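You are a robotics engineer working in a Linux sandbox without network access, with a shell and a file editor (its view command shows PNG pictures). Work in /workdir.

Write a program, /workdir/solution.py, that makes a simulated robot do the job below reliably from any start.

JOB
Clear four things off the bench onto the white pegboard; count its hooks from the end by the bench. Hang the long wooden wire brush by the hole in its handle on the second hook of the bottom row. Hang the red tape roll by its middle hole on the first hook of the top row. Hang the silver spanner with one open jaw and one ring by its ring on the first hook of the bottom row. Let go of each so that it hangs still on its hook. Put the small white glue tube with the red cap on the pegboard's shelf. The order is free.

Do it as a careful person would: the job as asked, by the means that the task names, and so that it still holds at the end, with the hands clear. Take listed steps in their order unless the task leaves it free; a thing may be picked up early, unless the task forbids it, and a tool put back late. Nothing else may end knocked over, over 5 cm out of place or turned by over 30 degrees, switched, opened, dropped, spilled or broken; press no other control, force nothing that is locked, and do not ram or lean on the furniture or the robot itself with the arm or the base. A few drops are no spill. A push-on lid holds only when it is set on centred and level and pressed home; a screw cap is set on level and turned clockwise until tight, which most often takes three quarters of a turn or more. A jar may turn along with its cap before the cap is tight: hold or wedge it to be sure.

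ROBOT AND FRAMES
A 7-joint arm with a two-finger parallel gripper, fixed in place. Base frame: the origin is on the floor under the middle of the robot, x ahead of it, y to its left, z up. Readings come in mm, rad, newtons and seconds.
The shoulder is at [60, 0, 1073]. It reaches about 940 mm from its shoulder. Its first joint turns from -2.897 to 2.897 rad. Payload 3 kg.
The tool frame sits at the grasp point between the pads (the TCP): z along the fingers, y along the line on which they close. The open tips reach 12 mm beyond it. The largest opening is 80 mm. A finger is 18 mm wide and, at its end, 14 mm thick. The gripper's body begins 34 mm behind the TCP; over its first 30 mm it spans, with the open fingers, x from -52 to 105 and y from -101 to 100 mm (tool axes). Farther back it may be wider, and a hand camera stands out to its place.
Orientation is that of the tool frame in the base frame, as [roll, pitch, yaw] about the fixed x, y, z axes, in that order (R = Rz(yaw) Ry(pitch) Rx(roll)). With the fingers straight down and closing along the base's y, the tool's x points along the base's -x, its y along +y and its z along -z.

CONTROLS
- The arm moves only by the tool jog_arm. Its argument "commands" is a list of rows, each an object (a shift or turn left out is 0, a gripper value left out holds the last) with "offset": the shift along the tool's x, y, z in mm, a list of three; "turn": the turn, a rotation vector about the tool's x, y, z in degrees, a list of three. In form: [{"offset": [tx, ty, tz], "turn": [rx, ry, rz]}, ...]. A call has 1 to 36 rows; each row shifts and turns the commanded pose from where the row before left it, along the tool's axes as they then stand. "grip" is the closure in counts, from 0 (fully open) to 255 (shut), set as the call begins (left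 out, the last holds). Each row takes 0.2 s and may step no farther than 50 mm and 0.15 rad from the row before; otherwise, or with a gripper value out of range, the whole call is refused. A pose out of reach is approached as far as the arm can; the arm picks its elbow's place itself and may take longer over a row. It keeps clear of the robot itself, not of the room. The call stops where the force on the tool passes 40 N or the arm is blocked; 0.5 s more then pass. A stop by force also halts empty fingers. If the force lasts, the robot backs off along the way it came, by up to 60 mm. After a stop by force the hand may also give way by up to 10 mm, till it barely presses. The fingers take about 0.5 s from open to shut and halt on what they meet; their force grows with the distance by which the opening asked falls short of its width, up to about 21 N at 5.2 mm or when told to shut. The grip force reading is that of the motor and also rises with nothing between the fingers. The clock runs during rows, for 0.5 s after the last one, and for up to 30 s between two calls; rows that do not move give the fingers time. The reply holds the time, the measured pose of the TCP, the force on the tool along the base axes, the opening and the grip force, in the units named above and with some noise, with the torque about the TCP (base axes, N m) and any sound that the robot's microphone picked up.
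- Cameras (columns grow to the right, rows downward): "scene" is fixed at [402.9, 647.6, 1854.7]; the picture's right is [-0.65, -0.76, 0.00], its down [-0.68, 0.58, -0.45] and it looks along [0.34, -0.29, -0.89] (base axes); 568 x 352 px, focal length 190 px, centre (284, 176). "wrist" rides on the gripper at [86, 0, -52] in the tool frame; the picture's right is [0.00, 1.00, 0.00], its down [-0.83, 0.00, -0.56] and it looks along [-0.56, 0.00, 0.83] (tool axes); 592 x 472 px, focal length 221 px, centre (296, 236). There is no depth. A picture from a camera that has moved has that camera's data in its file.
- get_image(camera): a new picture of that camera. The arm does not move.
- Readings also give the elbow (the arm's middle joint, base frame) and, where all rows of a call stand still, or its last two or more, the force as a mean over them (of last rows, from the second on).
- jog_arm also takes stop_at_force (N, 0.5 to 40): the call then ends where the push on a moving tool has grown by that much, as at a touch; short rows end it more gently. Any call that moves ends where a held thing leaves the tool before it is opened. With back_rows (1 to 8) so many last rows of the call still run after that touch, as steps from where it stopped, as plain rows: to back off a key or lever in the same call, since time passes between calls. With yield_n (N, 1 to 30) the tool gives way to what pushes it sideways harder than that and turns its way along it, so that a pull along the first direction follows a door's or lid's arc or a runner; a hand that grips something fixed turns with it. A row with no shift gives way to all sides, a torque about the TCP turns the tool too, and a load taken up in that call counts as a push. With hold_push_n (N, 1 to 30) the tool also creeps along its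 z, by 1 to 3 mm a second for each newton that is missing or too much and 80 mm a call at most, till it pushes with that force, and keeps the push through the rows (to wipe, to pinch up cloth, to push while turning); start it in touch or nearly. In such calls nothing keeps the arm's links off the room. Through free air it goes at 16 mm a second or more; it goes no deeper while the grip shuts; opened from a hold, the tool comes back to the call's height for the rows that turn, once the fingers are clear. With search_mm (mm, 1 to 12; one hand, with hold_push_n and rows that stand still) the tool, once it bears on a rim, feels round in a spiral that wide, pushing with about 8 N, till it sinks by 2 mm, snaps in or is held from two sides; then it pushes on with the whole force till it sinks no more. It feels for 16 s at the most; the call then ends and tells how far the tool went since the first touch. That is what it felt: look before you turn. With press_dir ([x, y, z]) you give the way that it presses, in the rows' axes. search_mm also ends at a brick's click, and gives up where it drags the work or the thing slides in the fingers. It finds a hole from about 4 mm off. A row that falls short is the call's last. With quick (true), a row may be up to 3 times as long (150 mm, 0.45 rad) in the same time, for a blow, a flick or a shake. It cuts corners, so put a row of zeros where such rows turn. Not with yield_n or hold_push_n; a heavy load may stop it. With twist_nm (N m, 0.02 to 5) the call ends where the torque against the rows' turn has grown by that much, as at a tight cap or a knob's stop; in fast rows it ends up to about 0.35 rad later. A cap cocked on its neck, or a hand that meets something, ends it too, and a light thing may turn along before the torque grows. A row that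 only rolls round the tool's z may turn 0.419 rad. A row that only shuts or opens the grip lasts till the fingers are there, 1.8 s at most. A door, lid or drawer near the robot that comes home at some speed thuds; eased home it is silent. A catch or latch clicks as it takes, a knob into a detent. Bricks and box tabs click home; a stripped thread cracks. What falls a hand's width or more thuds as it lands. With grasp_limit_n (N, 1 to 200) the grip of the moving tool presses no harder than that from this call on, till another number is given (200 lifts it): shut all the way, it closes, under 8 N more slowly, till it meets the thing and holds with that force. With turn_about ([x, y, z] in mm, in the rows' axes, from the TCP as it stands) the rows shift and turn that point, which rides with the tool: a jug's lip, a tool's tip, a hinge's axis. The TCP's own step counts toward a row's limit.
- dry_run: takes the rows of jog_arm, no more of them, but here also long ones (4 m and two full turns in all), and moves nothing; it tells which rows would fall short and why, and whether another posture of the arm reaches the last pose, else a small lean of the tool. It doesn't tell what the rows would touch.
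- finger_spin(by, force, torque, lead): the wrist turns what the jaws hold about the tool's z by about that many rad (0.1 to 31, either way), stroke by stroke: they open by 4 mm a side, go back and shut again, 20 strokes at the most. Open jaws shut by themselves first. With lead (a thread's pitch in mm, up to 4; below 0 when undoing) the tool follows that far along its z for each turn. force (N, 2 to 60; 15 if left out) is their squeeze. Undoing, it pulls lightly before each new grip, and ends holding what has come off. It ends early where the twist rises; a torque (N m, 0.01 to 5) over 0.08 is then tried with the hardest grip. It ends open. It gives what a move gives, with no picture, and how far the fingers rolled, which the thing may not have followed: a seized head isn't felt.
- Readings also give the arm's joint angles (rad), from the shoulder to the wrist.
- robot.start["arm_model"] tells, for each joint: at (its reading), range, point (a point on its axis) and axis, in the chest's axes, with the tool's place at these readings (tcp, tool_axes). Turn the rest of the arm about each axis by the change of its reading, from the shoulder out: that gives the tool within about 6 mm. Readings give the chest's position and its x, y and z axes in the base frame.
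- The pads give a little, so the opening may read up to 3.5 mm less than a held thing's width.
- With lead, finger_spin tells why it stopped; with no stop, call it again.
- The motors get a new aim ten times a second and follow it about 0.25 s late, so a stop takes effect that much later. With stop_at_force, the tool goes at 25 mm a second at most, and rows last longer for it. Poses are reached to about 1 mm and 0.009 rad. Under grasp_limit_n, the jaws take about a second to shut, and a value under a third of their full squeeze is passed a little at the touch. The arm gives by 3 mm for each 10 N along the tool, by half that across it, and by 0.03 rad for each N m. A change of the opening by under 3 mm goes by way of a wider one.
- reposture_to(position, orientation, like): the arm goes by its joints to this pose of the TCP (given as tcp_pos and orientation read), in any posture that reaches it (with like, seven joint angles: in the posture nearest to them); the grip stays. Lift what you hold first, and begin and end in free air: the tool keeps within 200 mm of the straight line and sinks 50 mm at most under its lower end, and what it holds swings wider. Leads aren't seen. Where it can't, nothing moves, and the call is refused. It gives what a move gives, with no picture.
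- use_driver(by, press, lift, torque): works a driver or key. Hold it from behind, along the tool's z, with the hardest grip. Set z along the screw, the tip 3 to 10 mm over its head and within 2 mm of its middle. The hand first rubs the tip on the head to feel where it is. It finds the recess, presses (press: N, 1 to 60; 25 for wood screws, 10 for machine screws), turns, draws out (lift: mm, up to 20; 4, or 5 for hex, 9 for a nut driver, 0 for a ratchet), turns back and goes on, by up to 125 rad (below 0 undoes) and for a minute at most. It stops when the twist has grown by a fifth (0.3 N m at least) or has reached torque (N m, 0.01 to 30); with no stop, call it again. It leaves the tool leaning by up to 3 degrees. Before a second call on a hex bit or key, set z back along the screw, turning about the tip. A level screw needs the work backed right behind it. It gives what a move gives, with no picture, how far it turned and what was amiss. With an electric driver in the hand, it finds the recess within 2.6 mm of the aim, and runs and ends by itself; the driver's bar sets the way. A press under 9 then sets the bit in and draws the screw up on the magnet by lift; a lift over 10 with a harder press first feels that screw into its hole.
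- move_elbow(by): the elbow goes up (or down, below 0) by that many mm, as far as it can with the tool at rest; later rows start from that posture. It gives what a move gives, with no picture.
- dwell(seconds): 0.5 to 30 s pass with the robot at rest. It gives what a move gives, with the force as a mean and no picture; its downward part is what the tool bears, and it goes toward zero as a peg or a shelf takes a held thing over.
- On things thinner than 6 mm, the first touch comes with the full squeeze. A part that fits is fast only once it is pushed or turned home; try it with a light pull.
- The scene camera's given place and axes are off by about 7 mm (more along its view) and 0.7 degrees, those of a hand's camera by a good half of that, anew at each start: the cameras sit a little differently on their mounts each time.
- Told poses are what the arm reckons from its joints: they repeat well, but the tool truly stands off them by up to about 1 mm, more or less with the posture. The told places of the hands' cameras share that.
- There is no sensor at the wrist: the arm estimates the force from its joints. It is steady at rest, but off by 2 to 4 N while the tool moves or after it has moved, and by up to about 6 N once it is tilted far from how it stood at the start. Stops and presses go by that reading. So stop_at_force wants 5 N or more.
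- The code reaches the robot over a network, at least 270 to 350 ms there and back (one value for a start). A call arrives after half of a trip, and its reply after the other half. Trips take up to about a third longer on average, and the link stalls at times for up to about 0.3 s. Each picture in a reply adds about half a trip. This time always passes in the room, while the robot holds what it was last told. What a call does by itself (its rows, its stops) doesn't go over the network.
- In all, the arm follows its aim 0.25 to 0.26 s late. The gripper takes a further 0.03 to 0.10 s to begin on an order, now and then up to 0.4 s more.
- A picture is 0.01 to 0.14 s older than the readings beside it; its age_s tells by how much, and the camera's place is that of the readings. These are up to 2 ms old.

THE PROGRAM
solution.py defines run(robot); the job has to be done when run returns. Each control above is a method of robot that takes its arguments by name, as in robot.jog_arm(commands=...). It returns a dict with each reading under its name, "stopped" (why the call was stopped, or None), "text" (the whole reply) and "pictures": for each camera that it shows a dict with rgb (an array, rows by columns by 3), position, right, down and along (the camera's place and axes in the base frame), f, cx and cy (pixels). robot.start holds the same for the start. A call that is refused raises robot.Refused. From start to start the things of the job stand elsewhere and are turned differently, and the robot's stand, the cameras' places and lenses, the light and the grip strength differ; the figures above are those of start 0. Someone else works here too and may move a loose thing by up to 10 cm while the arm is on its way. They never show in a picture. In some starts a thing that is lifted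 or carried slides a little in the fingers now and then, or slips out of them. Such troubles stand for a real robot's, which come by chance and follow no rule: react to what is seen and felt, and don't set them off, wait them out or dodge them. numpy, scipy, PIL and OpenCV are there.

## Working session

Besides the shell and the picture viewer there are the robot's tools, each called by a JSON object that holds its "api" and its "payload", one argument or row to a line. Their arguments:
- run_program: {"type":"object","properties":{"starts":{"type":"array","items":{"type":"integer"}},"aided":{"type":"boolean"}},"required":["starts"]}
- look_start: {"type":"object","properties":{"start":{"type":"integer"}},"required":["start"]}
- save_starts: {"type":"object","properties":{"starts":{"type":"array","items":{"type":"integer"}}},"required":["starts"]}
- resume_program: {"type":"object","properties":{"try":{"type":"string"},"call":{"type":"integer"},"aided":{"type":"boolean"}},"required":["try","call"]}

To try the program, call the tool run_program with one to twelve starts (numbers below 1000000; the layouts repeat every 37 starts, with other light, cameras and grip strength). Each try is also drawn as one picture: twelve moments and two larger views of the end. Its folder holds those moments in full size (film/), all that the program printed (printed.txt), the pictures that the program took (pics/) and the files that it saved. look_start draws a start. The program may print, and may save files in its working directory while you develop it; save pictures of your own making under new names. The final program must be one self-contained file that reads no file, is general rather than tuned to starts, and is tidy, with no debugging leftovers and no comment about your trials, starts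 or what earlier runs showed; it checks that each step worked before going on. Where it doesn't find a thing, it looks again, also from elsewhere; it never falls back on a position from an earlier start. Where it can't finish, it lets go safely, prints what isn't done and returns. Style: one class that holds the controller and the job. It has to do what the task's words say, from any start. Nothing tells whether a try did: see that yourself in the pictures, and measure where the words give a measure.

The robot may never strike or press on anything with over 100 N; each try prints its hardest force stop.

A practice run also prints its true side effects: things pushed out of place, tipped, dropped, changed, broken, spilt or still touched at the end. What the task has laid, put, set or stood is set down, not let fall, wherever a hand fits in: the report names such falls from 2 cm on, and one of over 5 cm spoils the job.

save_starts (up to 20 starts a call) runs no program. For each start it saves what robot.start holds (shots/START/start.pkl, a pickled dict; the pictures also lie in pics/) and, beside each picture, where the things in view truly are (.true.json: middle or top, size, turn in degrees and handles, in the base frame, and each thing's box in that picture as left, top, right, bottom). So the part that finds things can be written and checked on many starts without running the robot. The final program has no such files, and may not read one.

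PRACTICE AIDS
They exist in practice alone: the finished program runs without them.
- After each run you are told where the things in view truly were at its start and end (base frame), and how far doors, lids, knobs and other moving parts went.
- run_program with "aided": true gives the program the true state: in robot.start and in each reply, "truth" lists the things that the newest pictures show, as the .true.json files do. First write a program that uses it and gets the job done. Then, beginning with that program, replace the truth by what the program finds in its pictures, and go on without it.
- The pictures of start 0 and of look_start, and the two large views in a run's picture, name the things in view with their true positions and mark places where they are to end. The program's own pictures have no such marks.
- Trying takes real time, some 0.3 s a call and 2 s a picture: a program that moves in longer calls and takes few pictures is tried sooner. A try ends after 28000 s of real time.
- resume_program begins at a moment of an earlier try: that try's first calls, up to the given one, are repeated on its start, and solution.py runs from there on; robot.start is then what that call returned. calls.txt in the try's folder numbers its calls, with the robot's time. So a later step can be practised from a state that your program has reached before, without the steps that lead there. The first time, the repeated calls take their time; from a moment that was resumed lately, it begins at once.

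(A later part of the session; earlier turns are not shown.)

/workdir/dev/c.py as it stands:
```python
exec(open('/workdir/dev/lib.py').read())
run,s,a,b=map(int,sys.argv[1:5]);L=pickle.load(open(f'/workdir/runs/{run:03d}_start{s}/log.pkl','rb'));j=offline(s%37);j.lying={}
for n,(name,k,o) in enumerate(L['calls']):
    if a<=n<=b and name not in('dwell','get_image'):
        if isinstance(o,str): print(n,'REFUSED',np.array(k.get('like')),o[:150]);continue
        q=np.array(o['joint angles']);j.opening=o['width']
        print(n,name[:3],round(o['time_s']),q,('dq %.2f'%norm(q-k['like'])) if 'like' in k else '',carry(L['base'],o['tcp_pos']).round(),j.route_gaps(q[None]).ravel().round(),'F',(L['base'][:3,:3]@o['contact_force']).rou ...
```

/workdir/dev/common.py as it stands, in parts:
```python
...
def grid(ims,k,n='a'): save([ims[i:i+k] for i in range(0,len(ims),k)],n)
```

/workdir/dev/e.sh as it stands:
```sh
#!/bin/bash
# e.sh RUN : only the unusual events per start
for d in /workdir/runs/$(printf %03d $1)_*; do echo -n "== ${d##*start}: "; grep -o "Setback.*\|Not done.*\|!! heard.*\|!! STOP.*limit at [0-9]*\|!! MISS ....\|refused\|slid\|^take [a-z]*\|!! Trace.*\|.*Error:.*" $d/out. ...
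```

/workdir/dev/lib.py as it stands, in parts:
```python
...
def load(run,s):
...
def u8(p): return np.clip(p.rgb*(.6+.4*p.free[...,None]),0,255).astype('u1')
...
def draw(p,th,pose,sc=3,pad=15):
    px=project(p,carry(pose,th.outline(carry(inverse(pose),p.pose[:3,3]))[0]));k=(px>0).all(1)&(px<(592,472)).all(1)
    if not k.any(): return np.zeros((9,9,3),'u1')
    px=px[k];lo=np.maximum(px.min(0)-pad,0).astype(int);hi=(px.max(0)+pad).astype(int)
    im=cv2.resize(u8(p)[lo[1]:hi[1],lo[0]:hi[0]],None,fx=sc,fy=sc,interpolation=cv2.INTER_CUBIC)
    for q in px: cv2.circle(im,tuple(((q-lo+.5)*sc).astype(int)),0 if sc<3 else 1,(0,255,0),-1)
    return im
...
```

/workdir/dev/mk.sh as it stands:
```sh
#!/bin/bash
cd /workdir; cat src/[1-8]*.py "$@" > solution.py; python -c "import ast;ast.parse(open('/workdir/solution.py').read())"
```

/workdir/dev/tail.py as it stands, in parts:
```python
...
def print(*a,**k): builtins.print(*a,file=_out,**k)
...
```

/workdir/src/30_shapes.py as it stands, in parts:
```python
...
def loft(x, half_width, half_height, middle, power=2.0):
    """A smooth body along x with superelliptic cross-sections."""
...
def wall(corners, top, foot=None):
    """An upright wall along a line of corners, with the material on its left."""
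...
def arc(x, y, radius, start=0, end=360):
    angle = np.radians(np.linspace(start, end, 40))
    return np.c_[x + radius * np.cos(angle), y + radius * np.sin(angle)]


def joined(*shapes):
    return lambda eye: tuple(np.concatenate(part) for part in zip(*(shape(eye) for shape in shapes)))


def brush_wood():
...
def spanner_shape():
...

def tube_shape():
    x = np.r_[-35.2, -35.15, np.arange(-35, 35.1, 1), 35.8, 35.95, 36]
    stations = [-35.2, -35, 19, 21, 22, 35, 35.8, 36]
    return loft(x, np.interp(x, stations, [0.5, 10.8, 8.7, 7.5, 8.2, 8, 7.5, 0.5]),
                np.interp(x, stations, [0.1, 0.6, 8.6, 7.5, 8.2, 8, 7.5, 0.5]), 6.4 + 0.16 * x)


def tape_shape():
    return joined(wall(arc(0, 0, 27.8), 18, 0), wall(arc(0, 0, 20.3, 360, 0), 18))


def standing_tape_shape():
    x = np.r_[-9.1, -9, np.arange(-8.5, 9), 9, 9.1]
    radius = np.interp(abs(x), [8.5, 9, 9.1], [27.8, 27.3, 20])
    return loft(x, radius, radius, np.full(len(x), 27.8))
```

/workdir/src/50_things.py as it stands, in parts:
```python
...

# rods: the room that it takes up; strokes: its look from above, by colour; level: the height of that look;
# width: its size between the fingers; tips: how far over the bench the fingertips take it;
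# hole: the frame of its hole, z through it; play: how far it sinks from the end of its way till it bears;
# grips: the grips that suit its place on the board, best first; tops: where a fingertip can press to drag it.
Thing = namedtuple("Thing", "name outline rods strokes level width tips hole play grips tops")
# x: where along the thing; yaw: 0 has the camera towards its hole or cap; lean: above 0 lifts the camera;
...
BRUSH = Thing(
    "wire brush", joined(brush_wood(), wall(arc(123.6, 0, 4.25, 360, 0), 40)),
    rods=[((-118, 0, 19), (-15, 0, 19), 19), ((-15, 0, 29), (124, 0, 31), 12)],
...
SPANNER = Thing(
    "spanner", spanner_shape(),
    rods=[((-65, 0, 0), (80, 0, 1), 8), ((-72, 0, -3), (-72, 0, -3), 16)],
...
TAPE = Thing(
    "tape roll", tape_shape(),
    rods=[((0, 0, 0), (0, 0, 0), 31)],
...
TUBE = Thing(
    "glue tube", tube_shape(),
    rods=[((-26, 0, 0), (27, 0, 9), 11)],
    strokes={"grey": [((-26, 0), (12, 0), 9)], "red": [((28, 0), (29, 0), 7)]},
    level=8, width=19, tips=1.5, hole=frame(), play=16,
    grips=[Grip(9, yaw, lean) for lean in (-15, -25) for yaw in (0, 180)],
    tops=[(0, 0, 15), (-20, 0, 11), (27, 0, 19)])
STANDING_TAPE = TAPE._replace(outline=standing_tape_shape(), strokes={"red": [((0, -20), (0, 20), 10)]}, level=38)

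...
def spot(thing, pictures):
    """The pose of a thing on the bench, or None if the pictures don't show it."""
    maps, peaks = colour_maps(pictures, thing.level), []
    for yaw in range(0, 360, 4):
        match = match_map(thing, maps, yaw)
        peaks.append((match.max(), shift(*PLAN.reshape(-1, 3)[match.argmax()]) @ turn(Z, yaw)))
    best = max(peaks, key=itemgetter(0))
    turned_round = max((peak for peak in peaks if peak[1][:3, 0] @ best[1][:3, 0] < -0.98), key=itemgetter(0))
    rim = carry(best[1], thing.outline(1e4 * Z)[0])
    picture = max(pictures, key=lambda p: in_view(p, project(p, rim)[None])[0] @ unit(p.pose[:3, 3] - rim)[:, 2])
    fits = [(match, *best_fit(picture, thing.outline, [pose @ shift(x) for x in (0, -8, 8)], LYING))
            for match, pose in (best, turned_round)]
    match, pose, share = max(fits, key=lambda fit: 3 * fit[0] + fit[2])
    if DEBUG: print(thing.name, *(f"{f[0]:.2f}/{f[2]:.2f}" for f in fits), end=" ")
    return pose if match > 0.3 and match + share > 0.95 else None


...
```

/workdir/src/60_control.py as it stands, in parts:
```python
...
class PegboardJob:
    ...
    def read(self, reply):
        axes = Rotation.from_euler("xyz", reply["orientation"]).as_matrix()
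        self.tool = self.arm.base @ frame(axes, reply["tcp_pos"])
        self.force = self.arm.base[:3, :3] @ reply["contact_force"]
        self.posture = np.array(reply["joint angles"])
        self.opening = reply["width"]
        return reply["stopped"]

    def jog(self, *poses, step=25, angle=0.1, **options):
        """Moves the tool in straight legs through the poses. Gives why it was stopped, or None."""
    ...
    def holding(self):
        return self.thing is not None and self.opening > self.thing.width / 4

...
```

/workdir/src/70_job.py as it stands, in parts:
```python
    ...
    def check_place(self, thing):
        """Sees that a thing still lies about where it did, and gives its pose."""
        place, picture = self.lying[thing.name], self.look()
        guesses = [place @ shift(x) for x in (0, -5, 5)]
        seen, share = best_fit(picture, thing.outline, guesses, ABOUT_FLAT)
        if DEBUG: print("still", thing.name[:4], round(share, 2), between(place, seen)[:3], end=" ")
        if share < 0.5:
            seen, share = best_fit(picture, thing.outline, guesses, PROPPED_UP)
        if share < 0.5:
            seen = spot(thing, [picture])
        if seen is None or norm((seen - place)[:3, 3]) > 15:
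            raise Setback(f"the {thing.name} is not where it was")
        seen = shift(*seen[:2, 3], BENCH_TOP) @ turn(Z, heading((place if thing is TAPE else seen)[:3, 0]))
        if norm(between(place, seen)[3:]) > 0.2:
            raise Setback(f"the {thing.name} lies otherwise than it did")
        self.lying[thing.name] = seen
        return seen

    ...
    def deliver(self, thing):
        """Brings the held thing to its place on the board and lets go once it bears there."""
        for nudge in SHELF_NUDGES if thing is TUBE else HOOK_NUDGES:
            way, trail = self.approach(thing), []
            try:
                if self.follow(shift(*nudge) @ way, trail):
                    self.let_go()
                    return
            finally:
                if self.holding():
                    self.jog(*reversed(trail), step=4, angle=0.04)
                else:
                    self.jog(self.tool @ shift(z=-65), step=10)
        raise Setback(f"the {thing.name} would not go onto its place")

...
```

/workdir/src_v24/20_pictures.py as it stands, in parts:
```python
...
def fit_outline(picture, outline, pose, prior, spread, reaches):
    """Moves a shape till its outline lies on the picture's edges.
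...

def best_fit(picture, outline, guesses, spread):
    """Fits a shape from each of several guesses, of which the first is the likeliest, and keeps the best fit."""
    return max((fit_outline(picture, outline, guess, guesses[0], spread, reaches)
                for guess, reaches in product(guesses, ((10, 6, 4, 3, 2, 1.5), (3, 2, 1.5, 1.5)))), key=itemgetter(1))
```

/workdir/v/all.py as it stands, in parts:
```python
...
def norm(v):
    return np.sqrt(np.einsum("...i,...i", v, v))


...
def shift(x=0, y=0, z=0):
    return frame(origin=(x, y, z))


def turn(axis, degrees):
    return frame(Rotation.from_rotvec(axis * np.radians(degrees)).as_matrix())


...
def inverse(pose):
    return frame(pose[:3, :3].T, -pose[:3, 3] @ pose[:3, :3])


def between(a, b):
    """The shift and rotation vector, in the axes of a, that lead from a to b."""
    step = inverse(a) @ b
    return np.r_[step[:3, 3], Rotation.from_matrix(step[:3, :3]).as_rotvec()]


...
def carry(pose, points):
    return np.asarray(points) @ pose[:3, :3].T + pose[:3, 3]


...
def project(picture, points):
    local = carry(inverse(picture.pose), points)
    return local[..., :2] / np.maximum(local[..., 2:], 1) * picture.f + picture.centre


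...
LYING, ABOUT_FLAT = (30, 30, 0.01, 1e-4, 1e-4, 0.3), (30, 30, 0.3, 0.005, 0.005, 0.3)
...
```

```bash
cd /workdir && dev/e.sh 32; for s in 102 114 116; do echo "#### $s"; grep "take\|sunk\|Setback\|!!\|shut" runs/032_start$s/out.txt | sed 's/hold \[[^]]*\]//; s/  */ /g' | cut -c1-230; done
```

```text
== 102: gl|ta|wi|MOVED|wi|thud|LEFT|wi|sp|slid|sp|SLIP|sp|SLIP|sp|slid|sp|
== 112: gl|ta|wi|sp|slid|sp|
== 113: ta|wi|gl|slid|gl|sp|slid|sp|
== 114: gl|thud|LEFT|ta|SLIP|ta|wi|gl|Setback: there is no room to reach the glue tube|gl|MOVED|sp|LEFT|sp|slid|sp|gl|Setback: the glue tube lies otherwise than it did|gl|Setback: the glue tube lies otherwise than it did|gl|Setback: there is no room to reach the glue tube|gl|Setback: there is no room to reach the glue tube|gl|Setback: the glue tube lies otherwise than it did|gl|Setback: the glue tube lies otherwise than it did|gl|gl|SLIP|gl|SLIP|gl|
== 115: gl|ta|wi|sp|slid|sp|
== 116: gl|!! STOP reposture_to F 40|ta|wi|sp|sp|slid|sp|
== 117: gl|thud, thud|LEFT|gl|ta|wi|sp|slid|sp|
== 118: gl|ta|wi|sp|slid|sp|
== 119: gl|ta|wi|MOVED|wi|sp|slid|sp|
== 120: gl|ta|wi|MOVED|wi|sp|slid|sp|
== 121: gl|ta|wi|sp|slid|sp|
== 122: gl|ta|wi|sp|slid|sp|
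#### 102
take glue tube [-626.02 325.29] [ 9. 0. -16.45 -0. -0.44 -0. ] <12@65> still glue 0.82 [-0.68 -0.87 0.01] <13@67> still glue 0.7 [-1.08 -0. 0.01] 
down [-0.06 -0.31 0.08] [1.1 0.9 2. ] shut 18.1 [0.3 0.2 2.1]
sunk glue tube -0.9639034098736374
take tape roll [-239.79 352.72] [ 0. 0. -14.3 0. -0. 2.36] <18@110> still tape 0.74 [ 0.06 -0.25 -0.11] <19@112> still tape 0.71 [ 0.64 0.01 -0.37] 
down [-0.7 0.39 -0.1 ] [-1.2 -0.5 1. ] shut 54.8 [-1.2 -0.8 1.2]
<26@139> 0.79 [-5.1 -2.01 1.1 ] [0.67] sunk tape roll 0.21074411203812815
take wire brush [-583.86 239.69] [-33. 0. -24.3 0. 0. 0. ] <31@162> still wire 0.86 [-2.24 -0.09 0.18] <32@164> still wire 0.25 [-4.94 0.02 -0.04] wire brush 0.28/0.44 0.26/0.50 Setback: the wire brush is not where it was
take wire brush [-637.17 316.59] [-33. 0. -24.3 0. 0. 0. ] <36@184> still wire 0.83 [-2.59 0.61 0.16] <37@186> still wire 0.82 [ 0.36 -0.27 0.41] 
down [-1.34 -0.37 -0.7 ] [-1. -1.4 2.6] shut 29.7 [-1.1 -1.2 2.8]
[191] !! STOP reposture_to the held thing left the tool; the commanded pose is now the measured one
[191] !! heard: thud
Setback: the held thing left the tool; the commanded pose is now the measured one
take wire brush [-394.82 148.51] [-33. 0. -24.3 0. 0. 0. ] <41@209> still wire 0.93 [-0.02 0.6 0.16] <42@211> still wire 0.88 [-0.34 0.02 0.48] 
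down [ 0.74 0.94 -0.8 ] [-1.5 -0.8 2.5] shut 29.7 [-1.4 -0.3 2.6]
<56@249> 0.94 [-3.5 -1.6 3.5] [0.04] sunk wire brush -0.9795916328468512
take spanner [-86.72 353.58] [ -8. 0. -15.01 0. -0.26 0. ] <61@276> still span 0.76 [ 0.45 1.33 -0.09] <62@278> still span 0.73 [ 0.2 0.15 -0.15] 
down [ 0.39 -0.11 0.11] [-1.6 -1.5 1.6] shut 12.9 [-1.4 -1.4 1.5]
take spanner [-200.5 143.53] [32. 0. -2. 0. 0. 0.] <66@301> still span 0.66 [ 1.39 0.55 -0.09] <67@303> still span 0.72 [ 0. 0.32 -0.4 ] 
down [-0.07 0.14 -0.1 ] [-0.6 -0.8 0.2] shut 12.4 [-0.9 -1. 0.1]
[306] !! STOP jog_arm stopped in row 9: the held thing left the tool; the commanded pose is now the measured one
Setback: the spanner slipped out of the fingers
take spanner [-201.75 147.57] [38. 0. -2. 0. 0. 0.] <71@323> still span 0.7 [ 1.04 0.8 -0.08] <72@325> still span 0.74 [ 0.02 0.54 -0.35] 
down [ 0.22 -0.56 -0.3 ] [-0.2 -0.8 0.4] shut 12.3 [-0.5 -0.7 0.5]
[328] !! STOP jog_arm stopped in row 10: the held thing left the tool; the commanded pose is now the measured one
Setback: the spanner slipped out of the fingers
take spanner [-202.81 160.32] [ -8. 0. -13.1 0. 0. 0. ] <76@345> still span 0.69 [ 0.06 0.72 -0.02] <77@347> still span 0.68 [ 0.44 0.16 -0.6 ] 
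down [0.01 0.36 0. ] [-1.6 -0.2 1.7] shut 13.2 [-2. -0.2 1.2]
take spanner [-201.29 142.01] [32. 0. -2. 0. 0. 0.] <81@369> still span 0.71 [ 2.01 0.7 -0.12] <82@371> still span 0.73 [ 0.28 0.35 -0.51] 
down [-0.09 0.14 -0.1 ] [-0.7 -0.8 1.4] shut 12.4 [-0.4 -0.9 1.5]
<96@407> 0.65 [-4.5 -3.61 3.3 ] [0.38] sunk spanner -1.1742548727710767
#### 114
take glue tube [-343.24 324.47] [ 9. 0. -16.45 -0. -0.44 -0. ] <12@66> still glue 0.68 [ 0.95 -0.47 0.03] <13@68> still glue 0.74 [-6.25 0.18 0.09] 
down [-0.28 0.46 -0.26] [-1. -1.6 -1.4] shut 18.3 [ 0.1 -1.3 -0.3]
[74] !! heard: thud
[75] !! STOP reposture_to the held thing left the tool; the commanded pose is now the measured one
Setback: the held thing left the tool; the commanded pose is now the measured one
take tape roll [-140.84 334.7 ] [ 0. 0. -16.21 -0.03 -0.26 -0.26] <17@93> still tape 0.72 [ 0.35 0.04 -0.09] <18@95> still tape 0.76 [-0.73 0.11 -0.58] 
down [ 0.23 0.47 -0.57] [ 0.3 -0.6 -0.6] shut 53.4 [ 0.6 -0.8 -0.4]
[98] !! STOP jog_arm stopped in row 9: the held thing left the tool; the commanded pose is now the measured one
Setback: the tape roll slipped out of the fingers
take tape roll [-157.09 320.58] [ 0. 0. -14.3 0. 0. -0.79] <22@119> still tape 0.76 [-0.02 -0.73 -0.28] <23@121> still tape 0.74 [-0.23 -0.15 -0.76] 
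down [ 0.31 -0.72 0. ] [-0.3 -1. -0.1] shut 53.4 [-0.8 -1.9 0.3]
<30@148> 0.79 [-0.3 0.5 0.7] [0.65] sunk tape roll 0.7109516979874115
take wire brush [-478.65 163.83] [-33. 0. -24.3 0. 0. 0. ] <35@172> still wire 0.82 [-0.3 -0.29 0.05] <36@174> still wire 0.82 [ 0.68 -0.11 0.37] 
down [ 0.61 0.12 -0.6 ] [-0.7 -0.5 0.1] shut 29.6 [-1.2 -1.5 -0.1]
<50@215> 0.93 [0.6 0.8 1.5] [0.28] sunk wire brush -1.076306979962274
take glue tube [-268.96 332.95] [ -3.15 0. -16.14 -0. 0.35 -0. ] <55@241> still glue 0.76 [-11.81 3.96 -0. ] <56@243> still glue 0.76 [-0. -0.42 0. ] Setback: there is no room to reach the glue tube
take glue tube [-269.64 333.35] [ 2.25 0. -16.59 -0.76 0. -3.05] <60@262> still glue 0.56 [0.47 2.08 0. ] <61@264> still glue 0.35 [4.41 0.57 0.1 ] glue tube 0.17/0.44 0.16/0.23 Setback: the glue tube is not where it was
take spanner [-253.19 242.17] [ -8. 0. -13.1 0. 0. 0. ] <65@285> still span 0.61 [-0.36 -0.38 -0.01] <66@287> still span 0.61 [0.27 0.27 0.01] 
down [-0.68 -0.25 -0.1 ] [ 0.6 -1.5 0.9] shut 13.1 [ 0.9 -1.5 0.7]
[290] !! STOP jog_arm stopped in row 15: the held thing left the tool; the commanded pose is now the measured one
Setback: stopped in row 15: the held thing left the tool; the commanded pose is now the measured one
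take spanner [-230.24 218.27] [ -8. 0. -13.1 0. 0. 0. ] <70@309> still span 0.72 [ 0.37 0.71 -0.05] <71@311> still span 0.66 [-0.02 0.7 0.08] 
down [0.14 0.32 0.1 ] [-1.1 -1.2 0.4] shut 13.1 [-0.6 -1.7 1.3]
take spanner [-199.67 142.36] [32. 0. -2. 0. 0. 0.] <75@334> still span 0.7 [ 1.97 -0.16 -0.13] <76@336> still span 0.74 [-0.19 0.19 -0.38] 
down [-0.28 0.22 0.2 ] [0.1 0.4 1. ] shut 12.4 [-0.1 0.5 0.2]
<90@373> 0.71 [0.5 0.2 1.5] [0.35] sunk spanner -0.633312254222349
take glue tube [-268.95 333.42] [ 9. 0. -16.59 -0.76 0. -3.05] <95@399> still glue 0.57 [ 0.58 2.37 -0.01] Setback: the glue tube lies otherwise than it did
take glue tube [-269.21 332.88] [ -3.15 0. -15.71 -0.41 0. -3.11] <99@419> still glue 0.58 [-4.42 3.42 0.03] Setback: the glue tube lies otherwise than it did
take glue tube [-268.75 333.26] [ -3.15 0. -16.14 -0. 0.35 -0. ] <103@438> still glue 0.75 [-12.14 3.61 0. ] <104@440> still glue 0.68 [-1.05 -0.33 -0.02] Setback: there is no room to reach the glue tube
take glue tube [-269.69 333.9 ] [ 9. 0. -16.74 -0. 0.61 -0. ] <108@459> still glue 0.69 [0.75 1.65 0. ] <109@461> still glue 0.7 [-7.14 -0.43 0.01] Setback: there is no room to reach the glue tube
take glue tube [-269.06 333.35] [ -3.15 0. -16.59 -0.76 0. -3.05] <113@480> still glue 0.56 [0.63 2.43 0.01] Setback: the glue tube lies otherwise than it did
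take glue tube [-269.19 333.39] [ -3.15 0. -16.74 -0. 0.61 -0. ] <117@500> still glue 0.73 [-5.67 2.83 0.01] Setback: the glue tube lies otherwise than it did
take glue tube [-269.43 333.29] [ 0.57 -4.59 -32.66 0.22 -0.2 1.68] <121@518> still glue 0.67 [-0.97 2.79 0.03] <122@520> still glue 0.57 [-14.22 2.08 -0.03] 
take glue tube [-331.35 274.06] [ 9. 0. -16.45 -0. -0.44 -0. ] <126@543> still glue 0.65 [ 4.28 -0.43 -0.01] <127@545> still glue 0.71 [-10.62 -0.74 0.02] 
down [ 0.46 -0.2 -0.6 ] [-0. -2.1 0.8] shut 16.5 [ 0.7 -2.2 1.1]
[548] !! STOP jog_arm stopped in row 9: the held thing left the tool; the commanded pose is now the measured one
Setback: the glue tube slipped out of the fingers
take glue tube [-331.48 258.34] [ 9. 0. -16.45 -0. -0.44 -0. ] <131@567> still glue 0.71 [-1.84 -0.28 0.02] <132@569> still glue 0.81 [-2.3 0.03 0.25] 
down [-0.24 -0.12 1.16] [-1. -1.7 1. ] shut 18.3 [-1. -1.9 1.4]
[572] !! STOP jog_arm stopped in row 9: the held thing left the tool; the commanded pose is now the measured one
Setback: the glue tube slipped out of the fingers
take glue tube [-352.84 264.16] [ 9. 0. -16.45 -0. -0.44 -0. ] <136@590> still glue 0.74 [ 0.84 -0.46 0.04] <137@592> still glue 0.82 [-2.99 0.35 0.34] 
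down [-0.12 -0.2 -0.11] [-0.8 -2. 1.7] shut 18.0 [-0.5 -2.2 1.6]
sunk glue tube -0.9638833226431416
#### 116
take glue tube [-534.2 295.35] [ 9. 0. -15.71 0. -0.26 0. ] <12@65> still glue 0.8 [-0.52 -0.98 0.02] <13@67> still glue 0.7 [-0.65 0.4 0.03] 
down [-0.12 -0. -0.47] [0.1 0.6 1.4] shut 17.9 [0.1 0.1 1.5]
sunk glue tube -0.31862826014776147
[91] !! STOP reposture_to the force on the tool passed its limit at 40 N (the readings are from after the stop); the commanded pose is now the measured one
take tape roll [-447.93 366.37] [ 0. 0. -14.3 0. 0. 0. ] <17@107> still tape 0.67 [ 1.07 -0.93 -0.34] <18@109> still tape 0.59 [-0.71 0.8 -0.68] 
down [-0.26 -0.58 -0.6 ] [ 0.1 -0. 1.8] shut 54.6 [ 0.3 -0.1 1.5]
<25@135> 0.78 [ 0.2 -1. 2.9] [0.63] sunk tape roll 1.45026909959347
take wire brush [-658.92 305.88] [-33. 0. -24.3 0. 0. 0. ] <30@157> still wire 0.81 [-0.14 -0.38 0.04] <31@159> still wire 0.82 [-0.17 0.57 0.2 ] 
down [-0.11 0.48 -0.8 ] [-1.1 -0.5 1.4] shut 29.2 [-0.2 -0.7 4.3]
<45@199> 0.95 [-0.5 -0.5 0.1] [0.01] sunk wire brush -0.528877921443466
take spanner [-40.88 370.01] [ 34.9 -29.98 -24.89 0.23 -0.49 0.86] <50@224> still span 0.76 [-0.25 2.26 -0.05] <51@226> still span 0.68 [ 0.57 1.13 -0.07] 
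take spanner [-133.61 334.3 ] [ -8. 0. -13.1 0. 0. 0. ] <55@249> still span 0.72 [-0.18 -0.12 -0.05] <56@251> still span 0.66 [0.25 0.89 0. ] 
down [-0.35 0.07 -0.4 ] [-0.4 1.1 1.4] shut 12.9 [-1.4 1.7 0.9]
take spanner [-199.94 140.99] [32. 0. -2. 0. 0. 0.] <60@272> still span 0.69 [ 1.31 -0.23 -0.1 ] <61@274> still span 0.72 [-0.34 0.52 -0.17] 
down [ 0.45 -0.05 -0.1 ] [-0.2 -0.6 1.8] shut 12.1 [-0.1 -0.1 2. ]
<75@310> 0.7 [0.2 0.5 3. ] [0.39] sunk spanner -0.5147100749430153
```

```bash
cd /workdir && python dev/c.py 32 116 84 96 | cut -c1-250; cat dev/h.py; python - <<'EOF'
exec(open('/workdir/dev/lib.py').read())
L=load(32,114)
ims=[]
for k in (53,55,56,60,95,108):
    p=L['pic'](k);c=project(p,[-269,333,828]).astype(int);c=np.clip(c,(80,60),(512,412))
    ims.append(cv2.resize(u8(p)[c[1]-60:c[1]+60,c[0]-80:c[0]+80],None,fx=3,fy=3,interpolation=cv2.INTER_CUBIC))
    print([ (carry(L['base'],t['centre']).round(),t['yaw'],t.get('size')) for t in L['log'][k]['truth'] if t['name']=='glue tube'] if isinstance(L['log'][k]['truth'],list) else L['log'][k]['truth'])
grid(ims,3)
EOF
```

```text
84 jog 146 [-0.38  0.14 -0.09  1.71  0.15  1.06 -0.53]  [ -60. -470. 1168.] [ 15.  17. 443.] F [-1. -1. -1.]  
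85 jog 149 [-0.38  0.15 -0.09  1.77  0.16  0.99 -0.54]  [ -59. -470. 1140.] [ 13.  18. 446.] F [-1. -0.  2.]  
86 jog 154 [-0.38  0.16 -0.09  1.79  0.16  0.95 -0.55]  [ -58. -470. 1124.] [ 11.   3. 446.] F [-2. -0.  2.] stopped in row 20: the force on the tool changed b 
87 jog 156 [-0.38  0.16 -0.09  1.79  0.16  0.95 -0.55]  [ -58. -470. 1124.] [ 11.   2. 446.] F [-2. -0.  1.]  
88 jog 158 [-0.39  0.09 -0.09  1.73  0.15  1.09 -0.53]  [ -75. -470. 1187.] [ -3.   1. 439.] F [-1. -0. -1.]  
91 rep 163 [-0.39  0.08 -0.1   1.74  0.14  1.09 -0.54] dq 0.36 [ -79. -473. 1186.] [ -2.  -1. 438.] F [-0. -1.  1.] the force on the tool passed its limit at 40 N (th [-0.53 -0.04 -0.25  1.81  0.12  1.34 -0.47]
92 rep 166 [-0.31 -0.24 -0.02  2.22  0.22  1.08 -0.31] dq 0.00 [-171. -328. 1125.] [ 65.  55. 349.] F [ 0. -1.  0.]  
93 rep 168 [-0.05 -0.24  0.1   2.35  0.17  1.09 -0.45] dq 0.01 [-197. -149. 1062.] [ 98.  34. 323.] F [-0. -1.  0.]  
94 rep 170 [ 0.21 -0.24  0.21  2.47  0.13  1.1  -0.58] dq 0.01 [-285.  -15. 1006.] [116. 131. 300.] F [-0. -0.  0.]  
95 rep 172 [ 0.37 -0.21  0.37  2.31  0.11  1.13 -0.58] dq 0.02 [-319.  123. 1057.] [103. 221. 331.] F [-0. -1. -0.]  
96 rep 173 [ 0.52 -0.18  0.53  2.14  0.09  1.16 -0.57] dq 0.05 [-410.  250. 1110.] [ 93. 265. 362.] F [ 1. -1.  0.]  
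# h.py run start k1,k2..  : in-hand fits
exec(open('/workdir/dev/lib.py').read())
L=load(int(sys.argv[1]),int(sys.argv[2]));ims=[]
for k in eval(sys.argv[3]):
    o=L['log'][k];o2=L['log'][min(k+1,L['n']-1)];p=L['pic'](k);im=u8(p)
    if o['thing']:
        th=THINGS[o['thing']];pose=L['base']@o['tool']@o2['held']
        for q in project(p,carry(pose,th.outline(carry(inverse(pose),p.pose[:3,3]))[0])): cv2.circle(im,tuple(np.clip(q+.5,-9,999).astype(int).tolist()),0,(0,255,0),-1)
        t=[x for x in (o['truth'] or []) if th.name in x['name']]
        print(k,o['opening'],'true',t and carry(inverse(o['tool']),t[0]['centre']),'fit',carry(o2['held'],(0,0,[v[1] for v in NAMES.values() if th.name in v[0]][0])))
    ims.append(im[:430,100:492])
grid(ims,4)
[(array([-268.,  333.,  829.]), 7.0, [72.0, 22.0, 17.0])]
[(array([-268.,  333.,  829.]), 7.0, [72.0, 22.0, 17.0])]
[(array([-268.,  333.,  829.]), 7.0, [72.0, 22.0, 17.0])]
[(array([-268.,  333.,  829.]), 7.0, [72.0, 22.0, 17.0])]
[(array([-268.,  333.,  829.]), 7.0, [72.0, 22.0, 17.0])]
[(array([-268.,  333.,  829.]), 7.0, [72.0, 22.0, 17.0])]
```

View /workdir/v/a.png

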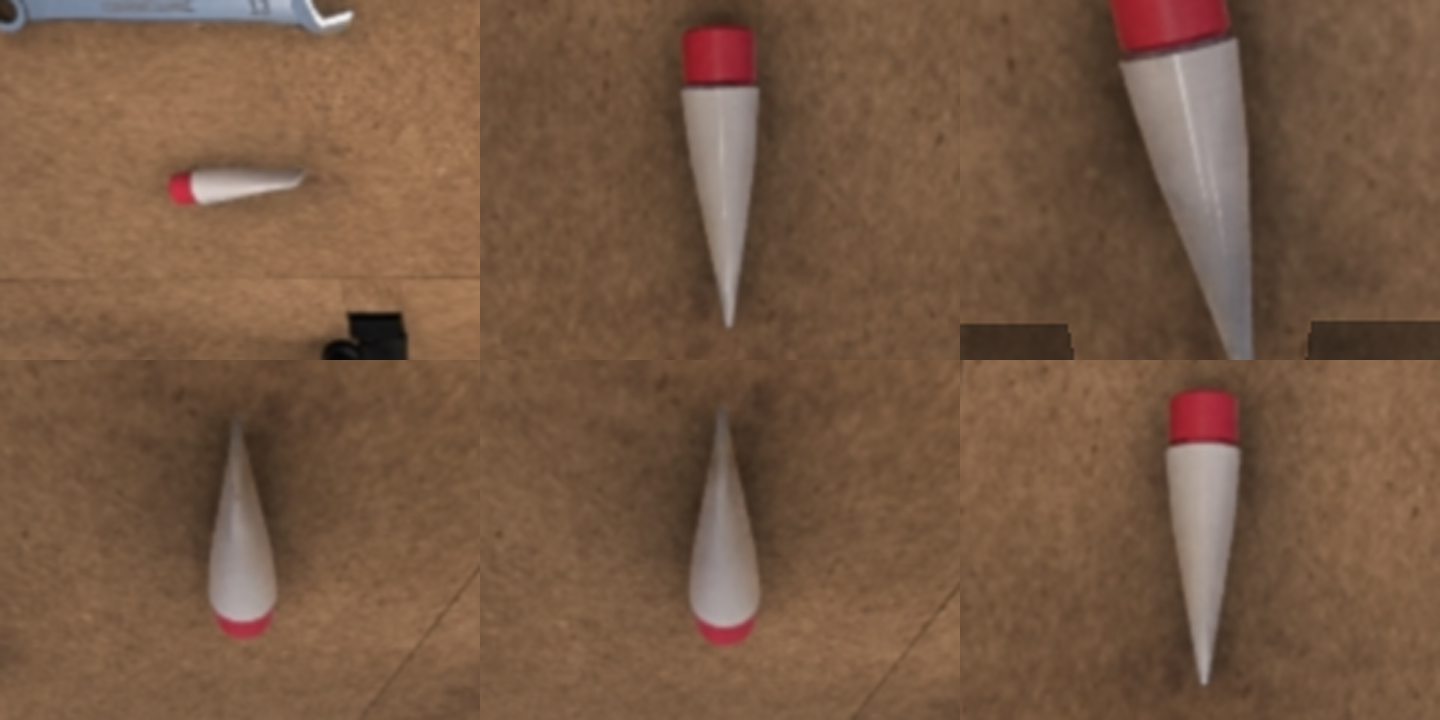

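```bash
cd /workdir && cp -r src src_v32 && python - <<'EOF'
def sub(f,a,b,n=1):
    s=open(f).read(); assert s.count(a)==n,(f,a,s.count(a)); open(f,'w').write(s.replace(a,b))
sub('src/20_pictures.py','''def best_fit(picture, outline, guesses, spread):
    """Fits a shape from each of several guesses, of which the first is the likeliest, and keeps the best fit."""
    return max((fit_outline(picture, outline, guess, guesses[0], spread, reaches)
                for guess, reaches in product(guesses, ((10, 6, 4, 3, 2, 1.5), (3, 2, 1.5, 1.5)))), key=itemgetter(1))
''','''def best_fit(picture, outlines, guesses, spread):
    """Fits each shape from each of several guesses, of which the first is the likeliest, and keeps the best fit."""
    options = product(outlines, guesses, ((10, 6, 4, 3, 2, 1.5), (3, 2, 1.5, 1.5)))
    return max((fit_outline(picture, outline, guess, guesses[0], spread, reaches)
                for outline, guess, reaches in options), key=itemgetter(1))
''')
sub('src/30_shapes.py','''def tube_shape():
''','''def tube_shapes():
    """The tube lying flat, and lying with its crimp upright."""
''')
sub('src/30_shapes.py','''    return loft(x, np.interp(x, stations, [0.5, 10.8, 8.7, 7.5, 8.2, 8, 7.5, 0.5]),
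                np.interp(x, stations, [0.1, 0.6, 8.6, 7.5, 8.2, 8, 7.5, 0.5]), 6.4 + 0.16 * x)
''','''    broad = np.interp(x, stations, [0.5, 10.8, 8.7, 7.5, 8.2, 8, 7.5, 0.5])
    narrow = np.interp(x, stations, [0.1, 0.6, 8.6, 7.5, 8.2, 8, 7.5, 0.5])
    return [loft(x, broad, narrow, 6.4 + 0.16 * x), loft(x, narrow, broad, 9.4 - 0.04 * x)]
''')
f='src/50_things.py'
sub(f,'"name outline rods','"name outlines rods')
sub(f,'''# rods: the room that it takes up; strokes: its look from above, by colour; level: the height of that look;
''','''# outlines: its shape in each way that it can lie; rods: the room that it takes up;
# strokes: its look from above, by colour; level: the height of that look;
''')
sub(f,'"wire brush", joined(brush_wood(), wall(arc(123.6, 0, 4.25, 360, 0), 40)),','"wire brush", [joined(brush_wood(), wall(arc(123.6, 0, 4.25, 360, 0), 40))],')
sub(f,'"spanner", spanner_shape(),','"spanner", [spanner_shape()],')
sub(f,'"tape roll", tape_shape(),','"tape roll", [tape_shape()],')
sub(f,'"glue tube", tube_shape(),','"glue tube", tube_shapes(),')
sub(f,'outline=standing_tape_shape()','outlines=[standing_tape_shape()]')
sub(f,'thing.outline(1e4','thing.outlines[0](1e4')
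sub(f,'thing.outline,','thing.outlines,')
sub('src/70_job.py','thing.outline,','thing.outlines,',5)
sub('src/70_job.py','''                if self.holding():
                    self.jog(*reversed''','''                if self.holding() or thing is TUBE:
                    self.jog(*reversed''')
EOF
sed -i 's/th\.outline(/th.outlines[0](/' dev/lib.py dev/h.py
cat > dev/t24.py <<'EOF'
from lib import *
rng=np.random.default_rng(0);ims=[]
for d in sorted(glob.glob('/workdir/runs/02[789]*')+glob.glob('/workdir/runs/03[12]*')):
    run,s=int(d[14:17]),int(d.split('start')[1]);L=load(run,s);out=[]
    for k,o in enumerate(L['log']):
        t=[x for x in (o['truth'] or []) if x['name']=='glue tube']
        if o['why']!='check_place' or not t: continue
        P=L['base']@shift(*t[0]['centre'][:2],820)@turn(Z,t[0]['yaw']);T=L['base']@o['tool']
        if norm(carry(inverse(T),P[:3,3])[:2])>30: continue
        p=L['pic'](k);G=P@shift(*rng.normal(size=2))
        a,sh=best_fit(p,TUBE.outlines,[G@shift(x) for x in (0,-5,5)],eval(sys.argv[1]));e=between(P,a)
        out.append(f"{'E' if t[0]['centre'][2]>828 else ''}{sh:.2f}:{e[0]:.0f},{e[1]:.0f},{e[5]*57:.0f}")
        if abs(e[0])>4: ims.append(draw(p,TUBE,a,2))
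    print(run,s,*out)
grid(ims[:18],6)
EOF
python dev/t24.py ABOUT_FLAT
```

```text
27 33 0.80:-2,-1,-1 0.79:-6,-0,0 0.69:-1,-1,-1 0.68:-5,-0,1
27 35 0.76:-1,-1,-0 0.65:-3,-1,0
27 36 0.77:-1,-1,-0 0.64:3,-1,0
27 38 0.82:-0,-0,0 0.67:-1,-0,1
27 43 0.83:-1,-0,-0 0.69:-4,-0,0
27 44 0.79:-2,-1,-1 0.67:-4,-1,-0
27 49 0.80:-2,-1,-0 0.62:-4,-0,0
27 57 0.76:-2,-1,-0 0.71:2,-1,-0
27 61 0.79:-3,-2,-1 0.58:-4,-1,1
27 64 0.78:-1,-0,-1 0.67:6,0,1
27 65 0.80:-1,-0,-1 0.63:-4,1,1
27 68 0.65:0,-0,-1 0.70:1,-1,-0
28 20
28 21
28 29
28 31
28 33
28 35
28 36
28 5
29 20 0.74:-4,-1,-1 0.72:3,-1,-0 E0.81:-10,0,-1 E0.72:-10,0,-1
29 21 0.71:2,-0,-0 0.67:2,-1,-0 0.77:-1,-1,-0 0.60:-3,0,2
29 29 0.81:-2,-1,-1 0.77:-5,-0,1 0.77:-1,-1,-1 0.80:-5,-0,-1
29 31 0.72:0,0,-0 0.67:1,0,-0 0.79:0,0,-0 0.78:-3,-0,-1
29 33 0.79:-2,-0,-0 0.64:0,-0,0 E0.73:-9,1,-1 E0.67:-10,0,-1
29 35 0.71:-1,-1,-0 0.69:-4,0,1 0.75:1,-1,-0 0.78:1,-1,-1
29 36 0.76:0,-1,-0 0.58:2,-1,1 0.30:-0,-1,0 0.30:-1,-1,0 0.79:-1,-1,-0 0.64:-1,-1,2
29 5 0.71:-1,-1,-1 0.62:-0,-1,0 0.69:-1,-1,-1 0.62:-5,-0,1
31 100 0.67:2,-2,-0 0.71:1,-2,-0
31 101 0.77:-1,0,-1 0.75:-2,1,-1
31 102
31 103 0.79:-1,-1,-1 0.69:0,-0,0 0.71:-3,-0,-1 0.74:3,-0,-1
31 104 0.76:-1,-0,-1 0.65:-4,0,0
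31 105 0.67:-4,1,-1 0.72:3,0,-0
31 106 0.81:1,-1,-0 0.66:-2,-1,-1
31 107 0.79:-3,0,-0 0.63:-7,0,1
31 108 0.78:-1,-0,0 0.69:-3,-1,-0
31 109 0.69:-2,-0,-1 0.68:-4,-0,-0
31 110 0.82:-1,-1,-0 0.64:-4,-1,0
31 111 0.77:0,-1,-0 0.71:-1,-1,1
32 102 0.82:-1,-1,-1 0.65:0,-0,0
32 112 0.70:-3,-1,1 0.74:-5,-1,2
32 113 0.92:-0,0,-1 0.77:-0,0,-1 0.80:1,-1,-1 0.75:1,-1,-1
32 114 0.64:1,-0,-0 0.76:-5,0,2 E0.77:-0,-1,-0 E0.64:-0,-1,-0 E0.69:-8,0,-0 E0.70:-4,1,1 E0.69:-8,0,-0 E0.72:-8,0,-1 E0.79:-0,-1,-0 E0.64:-7,0,1 E0.80:-4,0,-1 E0.64:-0,-0,0 E0.71:-8,0,0 E0.75:-4,-0,-1 E0.68:0,2,1 E0.68:-1,2,1 E0.78:-9,-0,-0 E0.75:2,3,-9 0.80:-2,-1,-1 0.79:-4,0,2 0.74:-1,-0,0 0.82:-4,-0,-1
32 115 0.84:-1,-1,-0 0.71:-2,-1,-1
32 116 0.80:-0,-1,-1 0.71:-1,-0,-1
32 117 0.79:-1,-0,-0 0.65:-2,-0,-1 0.73:3,-1,0 0.63:1,-1,1
32 118 0.68:1,0,1 0.63:-4,1,1
32 119 0.80:-2,-1,-1 0.62:4,-1,-0
32 120 0.74:-2,-0,-1 0.65:-4,0,1
32 121 0.81:-1,-1,0 0.67:2,-0,1
32 122 0.80:0,-0,-0 0.66:-1,-1,0
```

View /workdir/v/a.png

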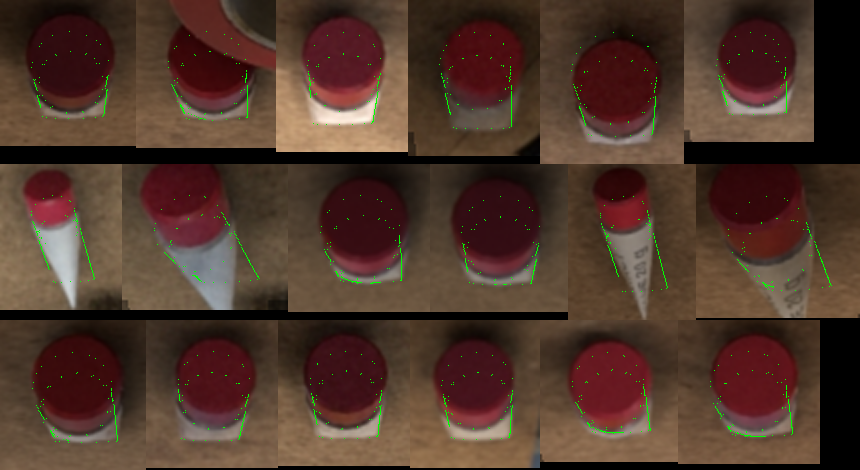

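```bash
cd /workdir && cat > dev/t25.py <<'EOF'
from lib import *
C=[]
for run,s in ((29,20),(29,33),(32,114)):
    L=load(run,s)
    for k,o in enumerate(L['log']):
        t=[x for x in (o['truth'] or []) if x['name']=='glue tube']
        if o['why']!='check_place' or not t or t[0]['centre'][2]<828: continue
        P=L['base']@shift(*t[0]['centre'][:2],820)@turn(Z,t[0]['yaw']);T=L['base']@o['tool']
        if norm(carry(inverse(T),P[:3,3])[:2])<30: C.append((L['pic'](k),P))
C=C[:12]
x = np.r_[-35.2, -35.15, np.arange(-35, 35.1, 1), 35.8, 35.95, 36];stations = [-35.2, -35, 19, 21, 22, 35, 35.8, 36]
broad = np.interp(x, stations, [0.5, 10.8, 8.7, 7.5, 8.2, 8, 7.5, 0.5]);narrow = np.interp(x, stations, [0.1, 0.6, 8.6, 7.5, 8.2, 8, 7.5, 0.5])
for a,b in product((9.4,10.5,11.5,12.5),(-.04,0,.03,.06)):
    O=loft(x,narrow,broad,a+b*x);r=[best_fit(p,[O],[P],ABOUT_FLAT) for p,P in C]
    print(a,b,np.mean([f[1] for f in r]).round(2),np.array([between(P,f[0])[0] for f,(p,P) in zip(r,C)]).round())
EOF
python dev/t25.py
```

```text
9.4 -0.04 0.69 [-10.  -9.  -0. -10.  -6.  -8.  -8.   0.  -8.  -8.  -4.  -8.]
9.4 0 0.7 [-10. -11.  -9. -11.  -6.  -8.  -9.   0.  -8.  -8.  -6.  -8.]
9.4 0.03 0.7 [-10. -12.  -9.  -3.  -6.  -8.  -8. -13.  -8.  -8.  -6.  -8.]
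9.4 0.06 0.7 [-11.  -7.  -9.  -5.  -7.  -8.  -8. -19.  -7.  -8.  -7.  -8.]
10.5 -0.04 0.69 [ -8.  -4.   1.  -5.  -5.  -7. -10.   0.  -9.  -9.  -0.  -7.]
10.5 0 0.72 [ -8.  -6.  -7.  -9.  -6.  -7. -10.   2.  -9.  -9.  -5.  -7.]
10.5 0.03 0.71 [-8. -6. -8. -8. -6. -7. -9.  4. -8. -8. -6. -7.]
10.5 0.06 0.71 [ -8.  -7.  -7.  -1.  -6.  -7. -10.  -0.  -8.  -8.  -6.  -7.]
11.5 -0.04 0.71 [ -6.  -1.  -5.   2.  -5.  -6. -11.  -8. -10. -10.  -0.  -6.]
11.5 0 0.73 [ -7.  -2.  -5.  -3.  -5.  -6. -10. -13.  -9.  -9.  -5.  -6.]
11.5 0.03 0.72 [ -6.  -4.  -5.  -4.  -6.  -6. -10. -14.  -9.  -9.  -5.  -6.]
11.5 0.06 0.72 [ -7.  -2.  -6.  -4.  -6.  -7. -11. -16.  -9.  -9.  -6.  -6.]
12.5 -0.04 0.71 [ -4.   4.   0.   4.  -4.  -5. -12. -10. -11. -10.  -1.  -5.]
12.5 0 0.74 [ -4.   1.  -3.   0.  -5.  -5. -11. -14. -10. -10.  -4.  -5.]
12.5 0.03 0.73 [ -5.   2.  -3.  -0.  -5.  -6. -11. -15. -10.  -9.  -5.  -6.]
12.5 0.06 0.73 [ -5.  -1.  -4.  -1.  -6.  -6. -12. -17. -11.  -9.  -5.  -6.]
```

```bash
cd /workdir && sed -i 's/loft(x, narrow, broad, 9.4 - 0.04 \* x)/loft(x, narrow, broad, np.full(len(x), 10.4))/' src/30_shapes.py && dev/mk.sh dev/tail.py && awk 'length > 120 {print FILENAME": "FNR": "length}' src/*
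```

```text
src/60_control.py: 228: 121
src/70_job.py: 211: 138
```

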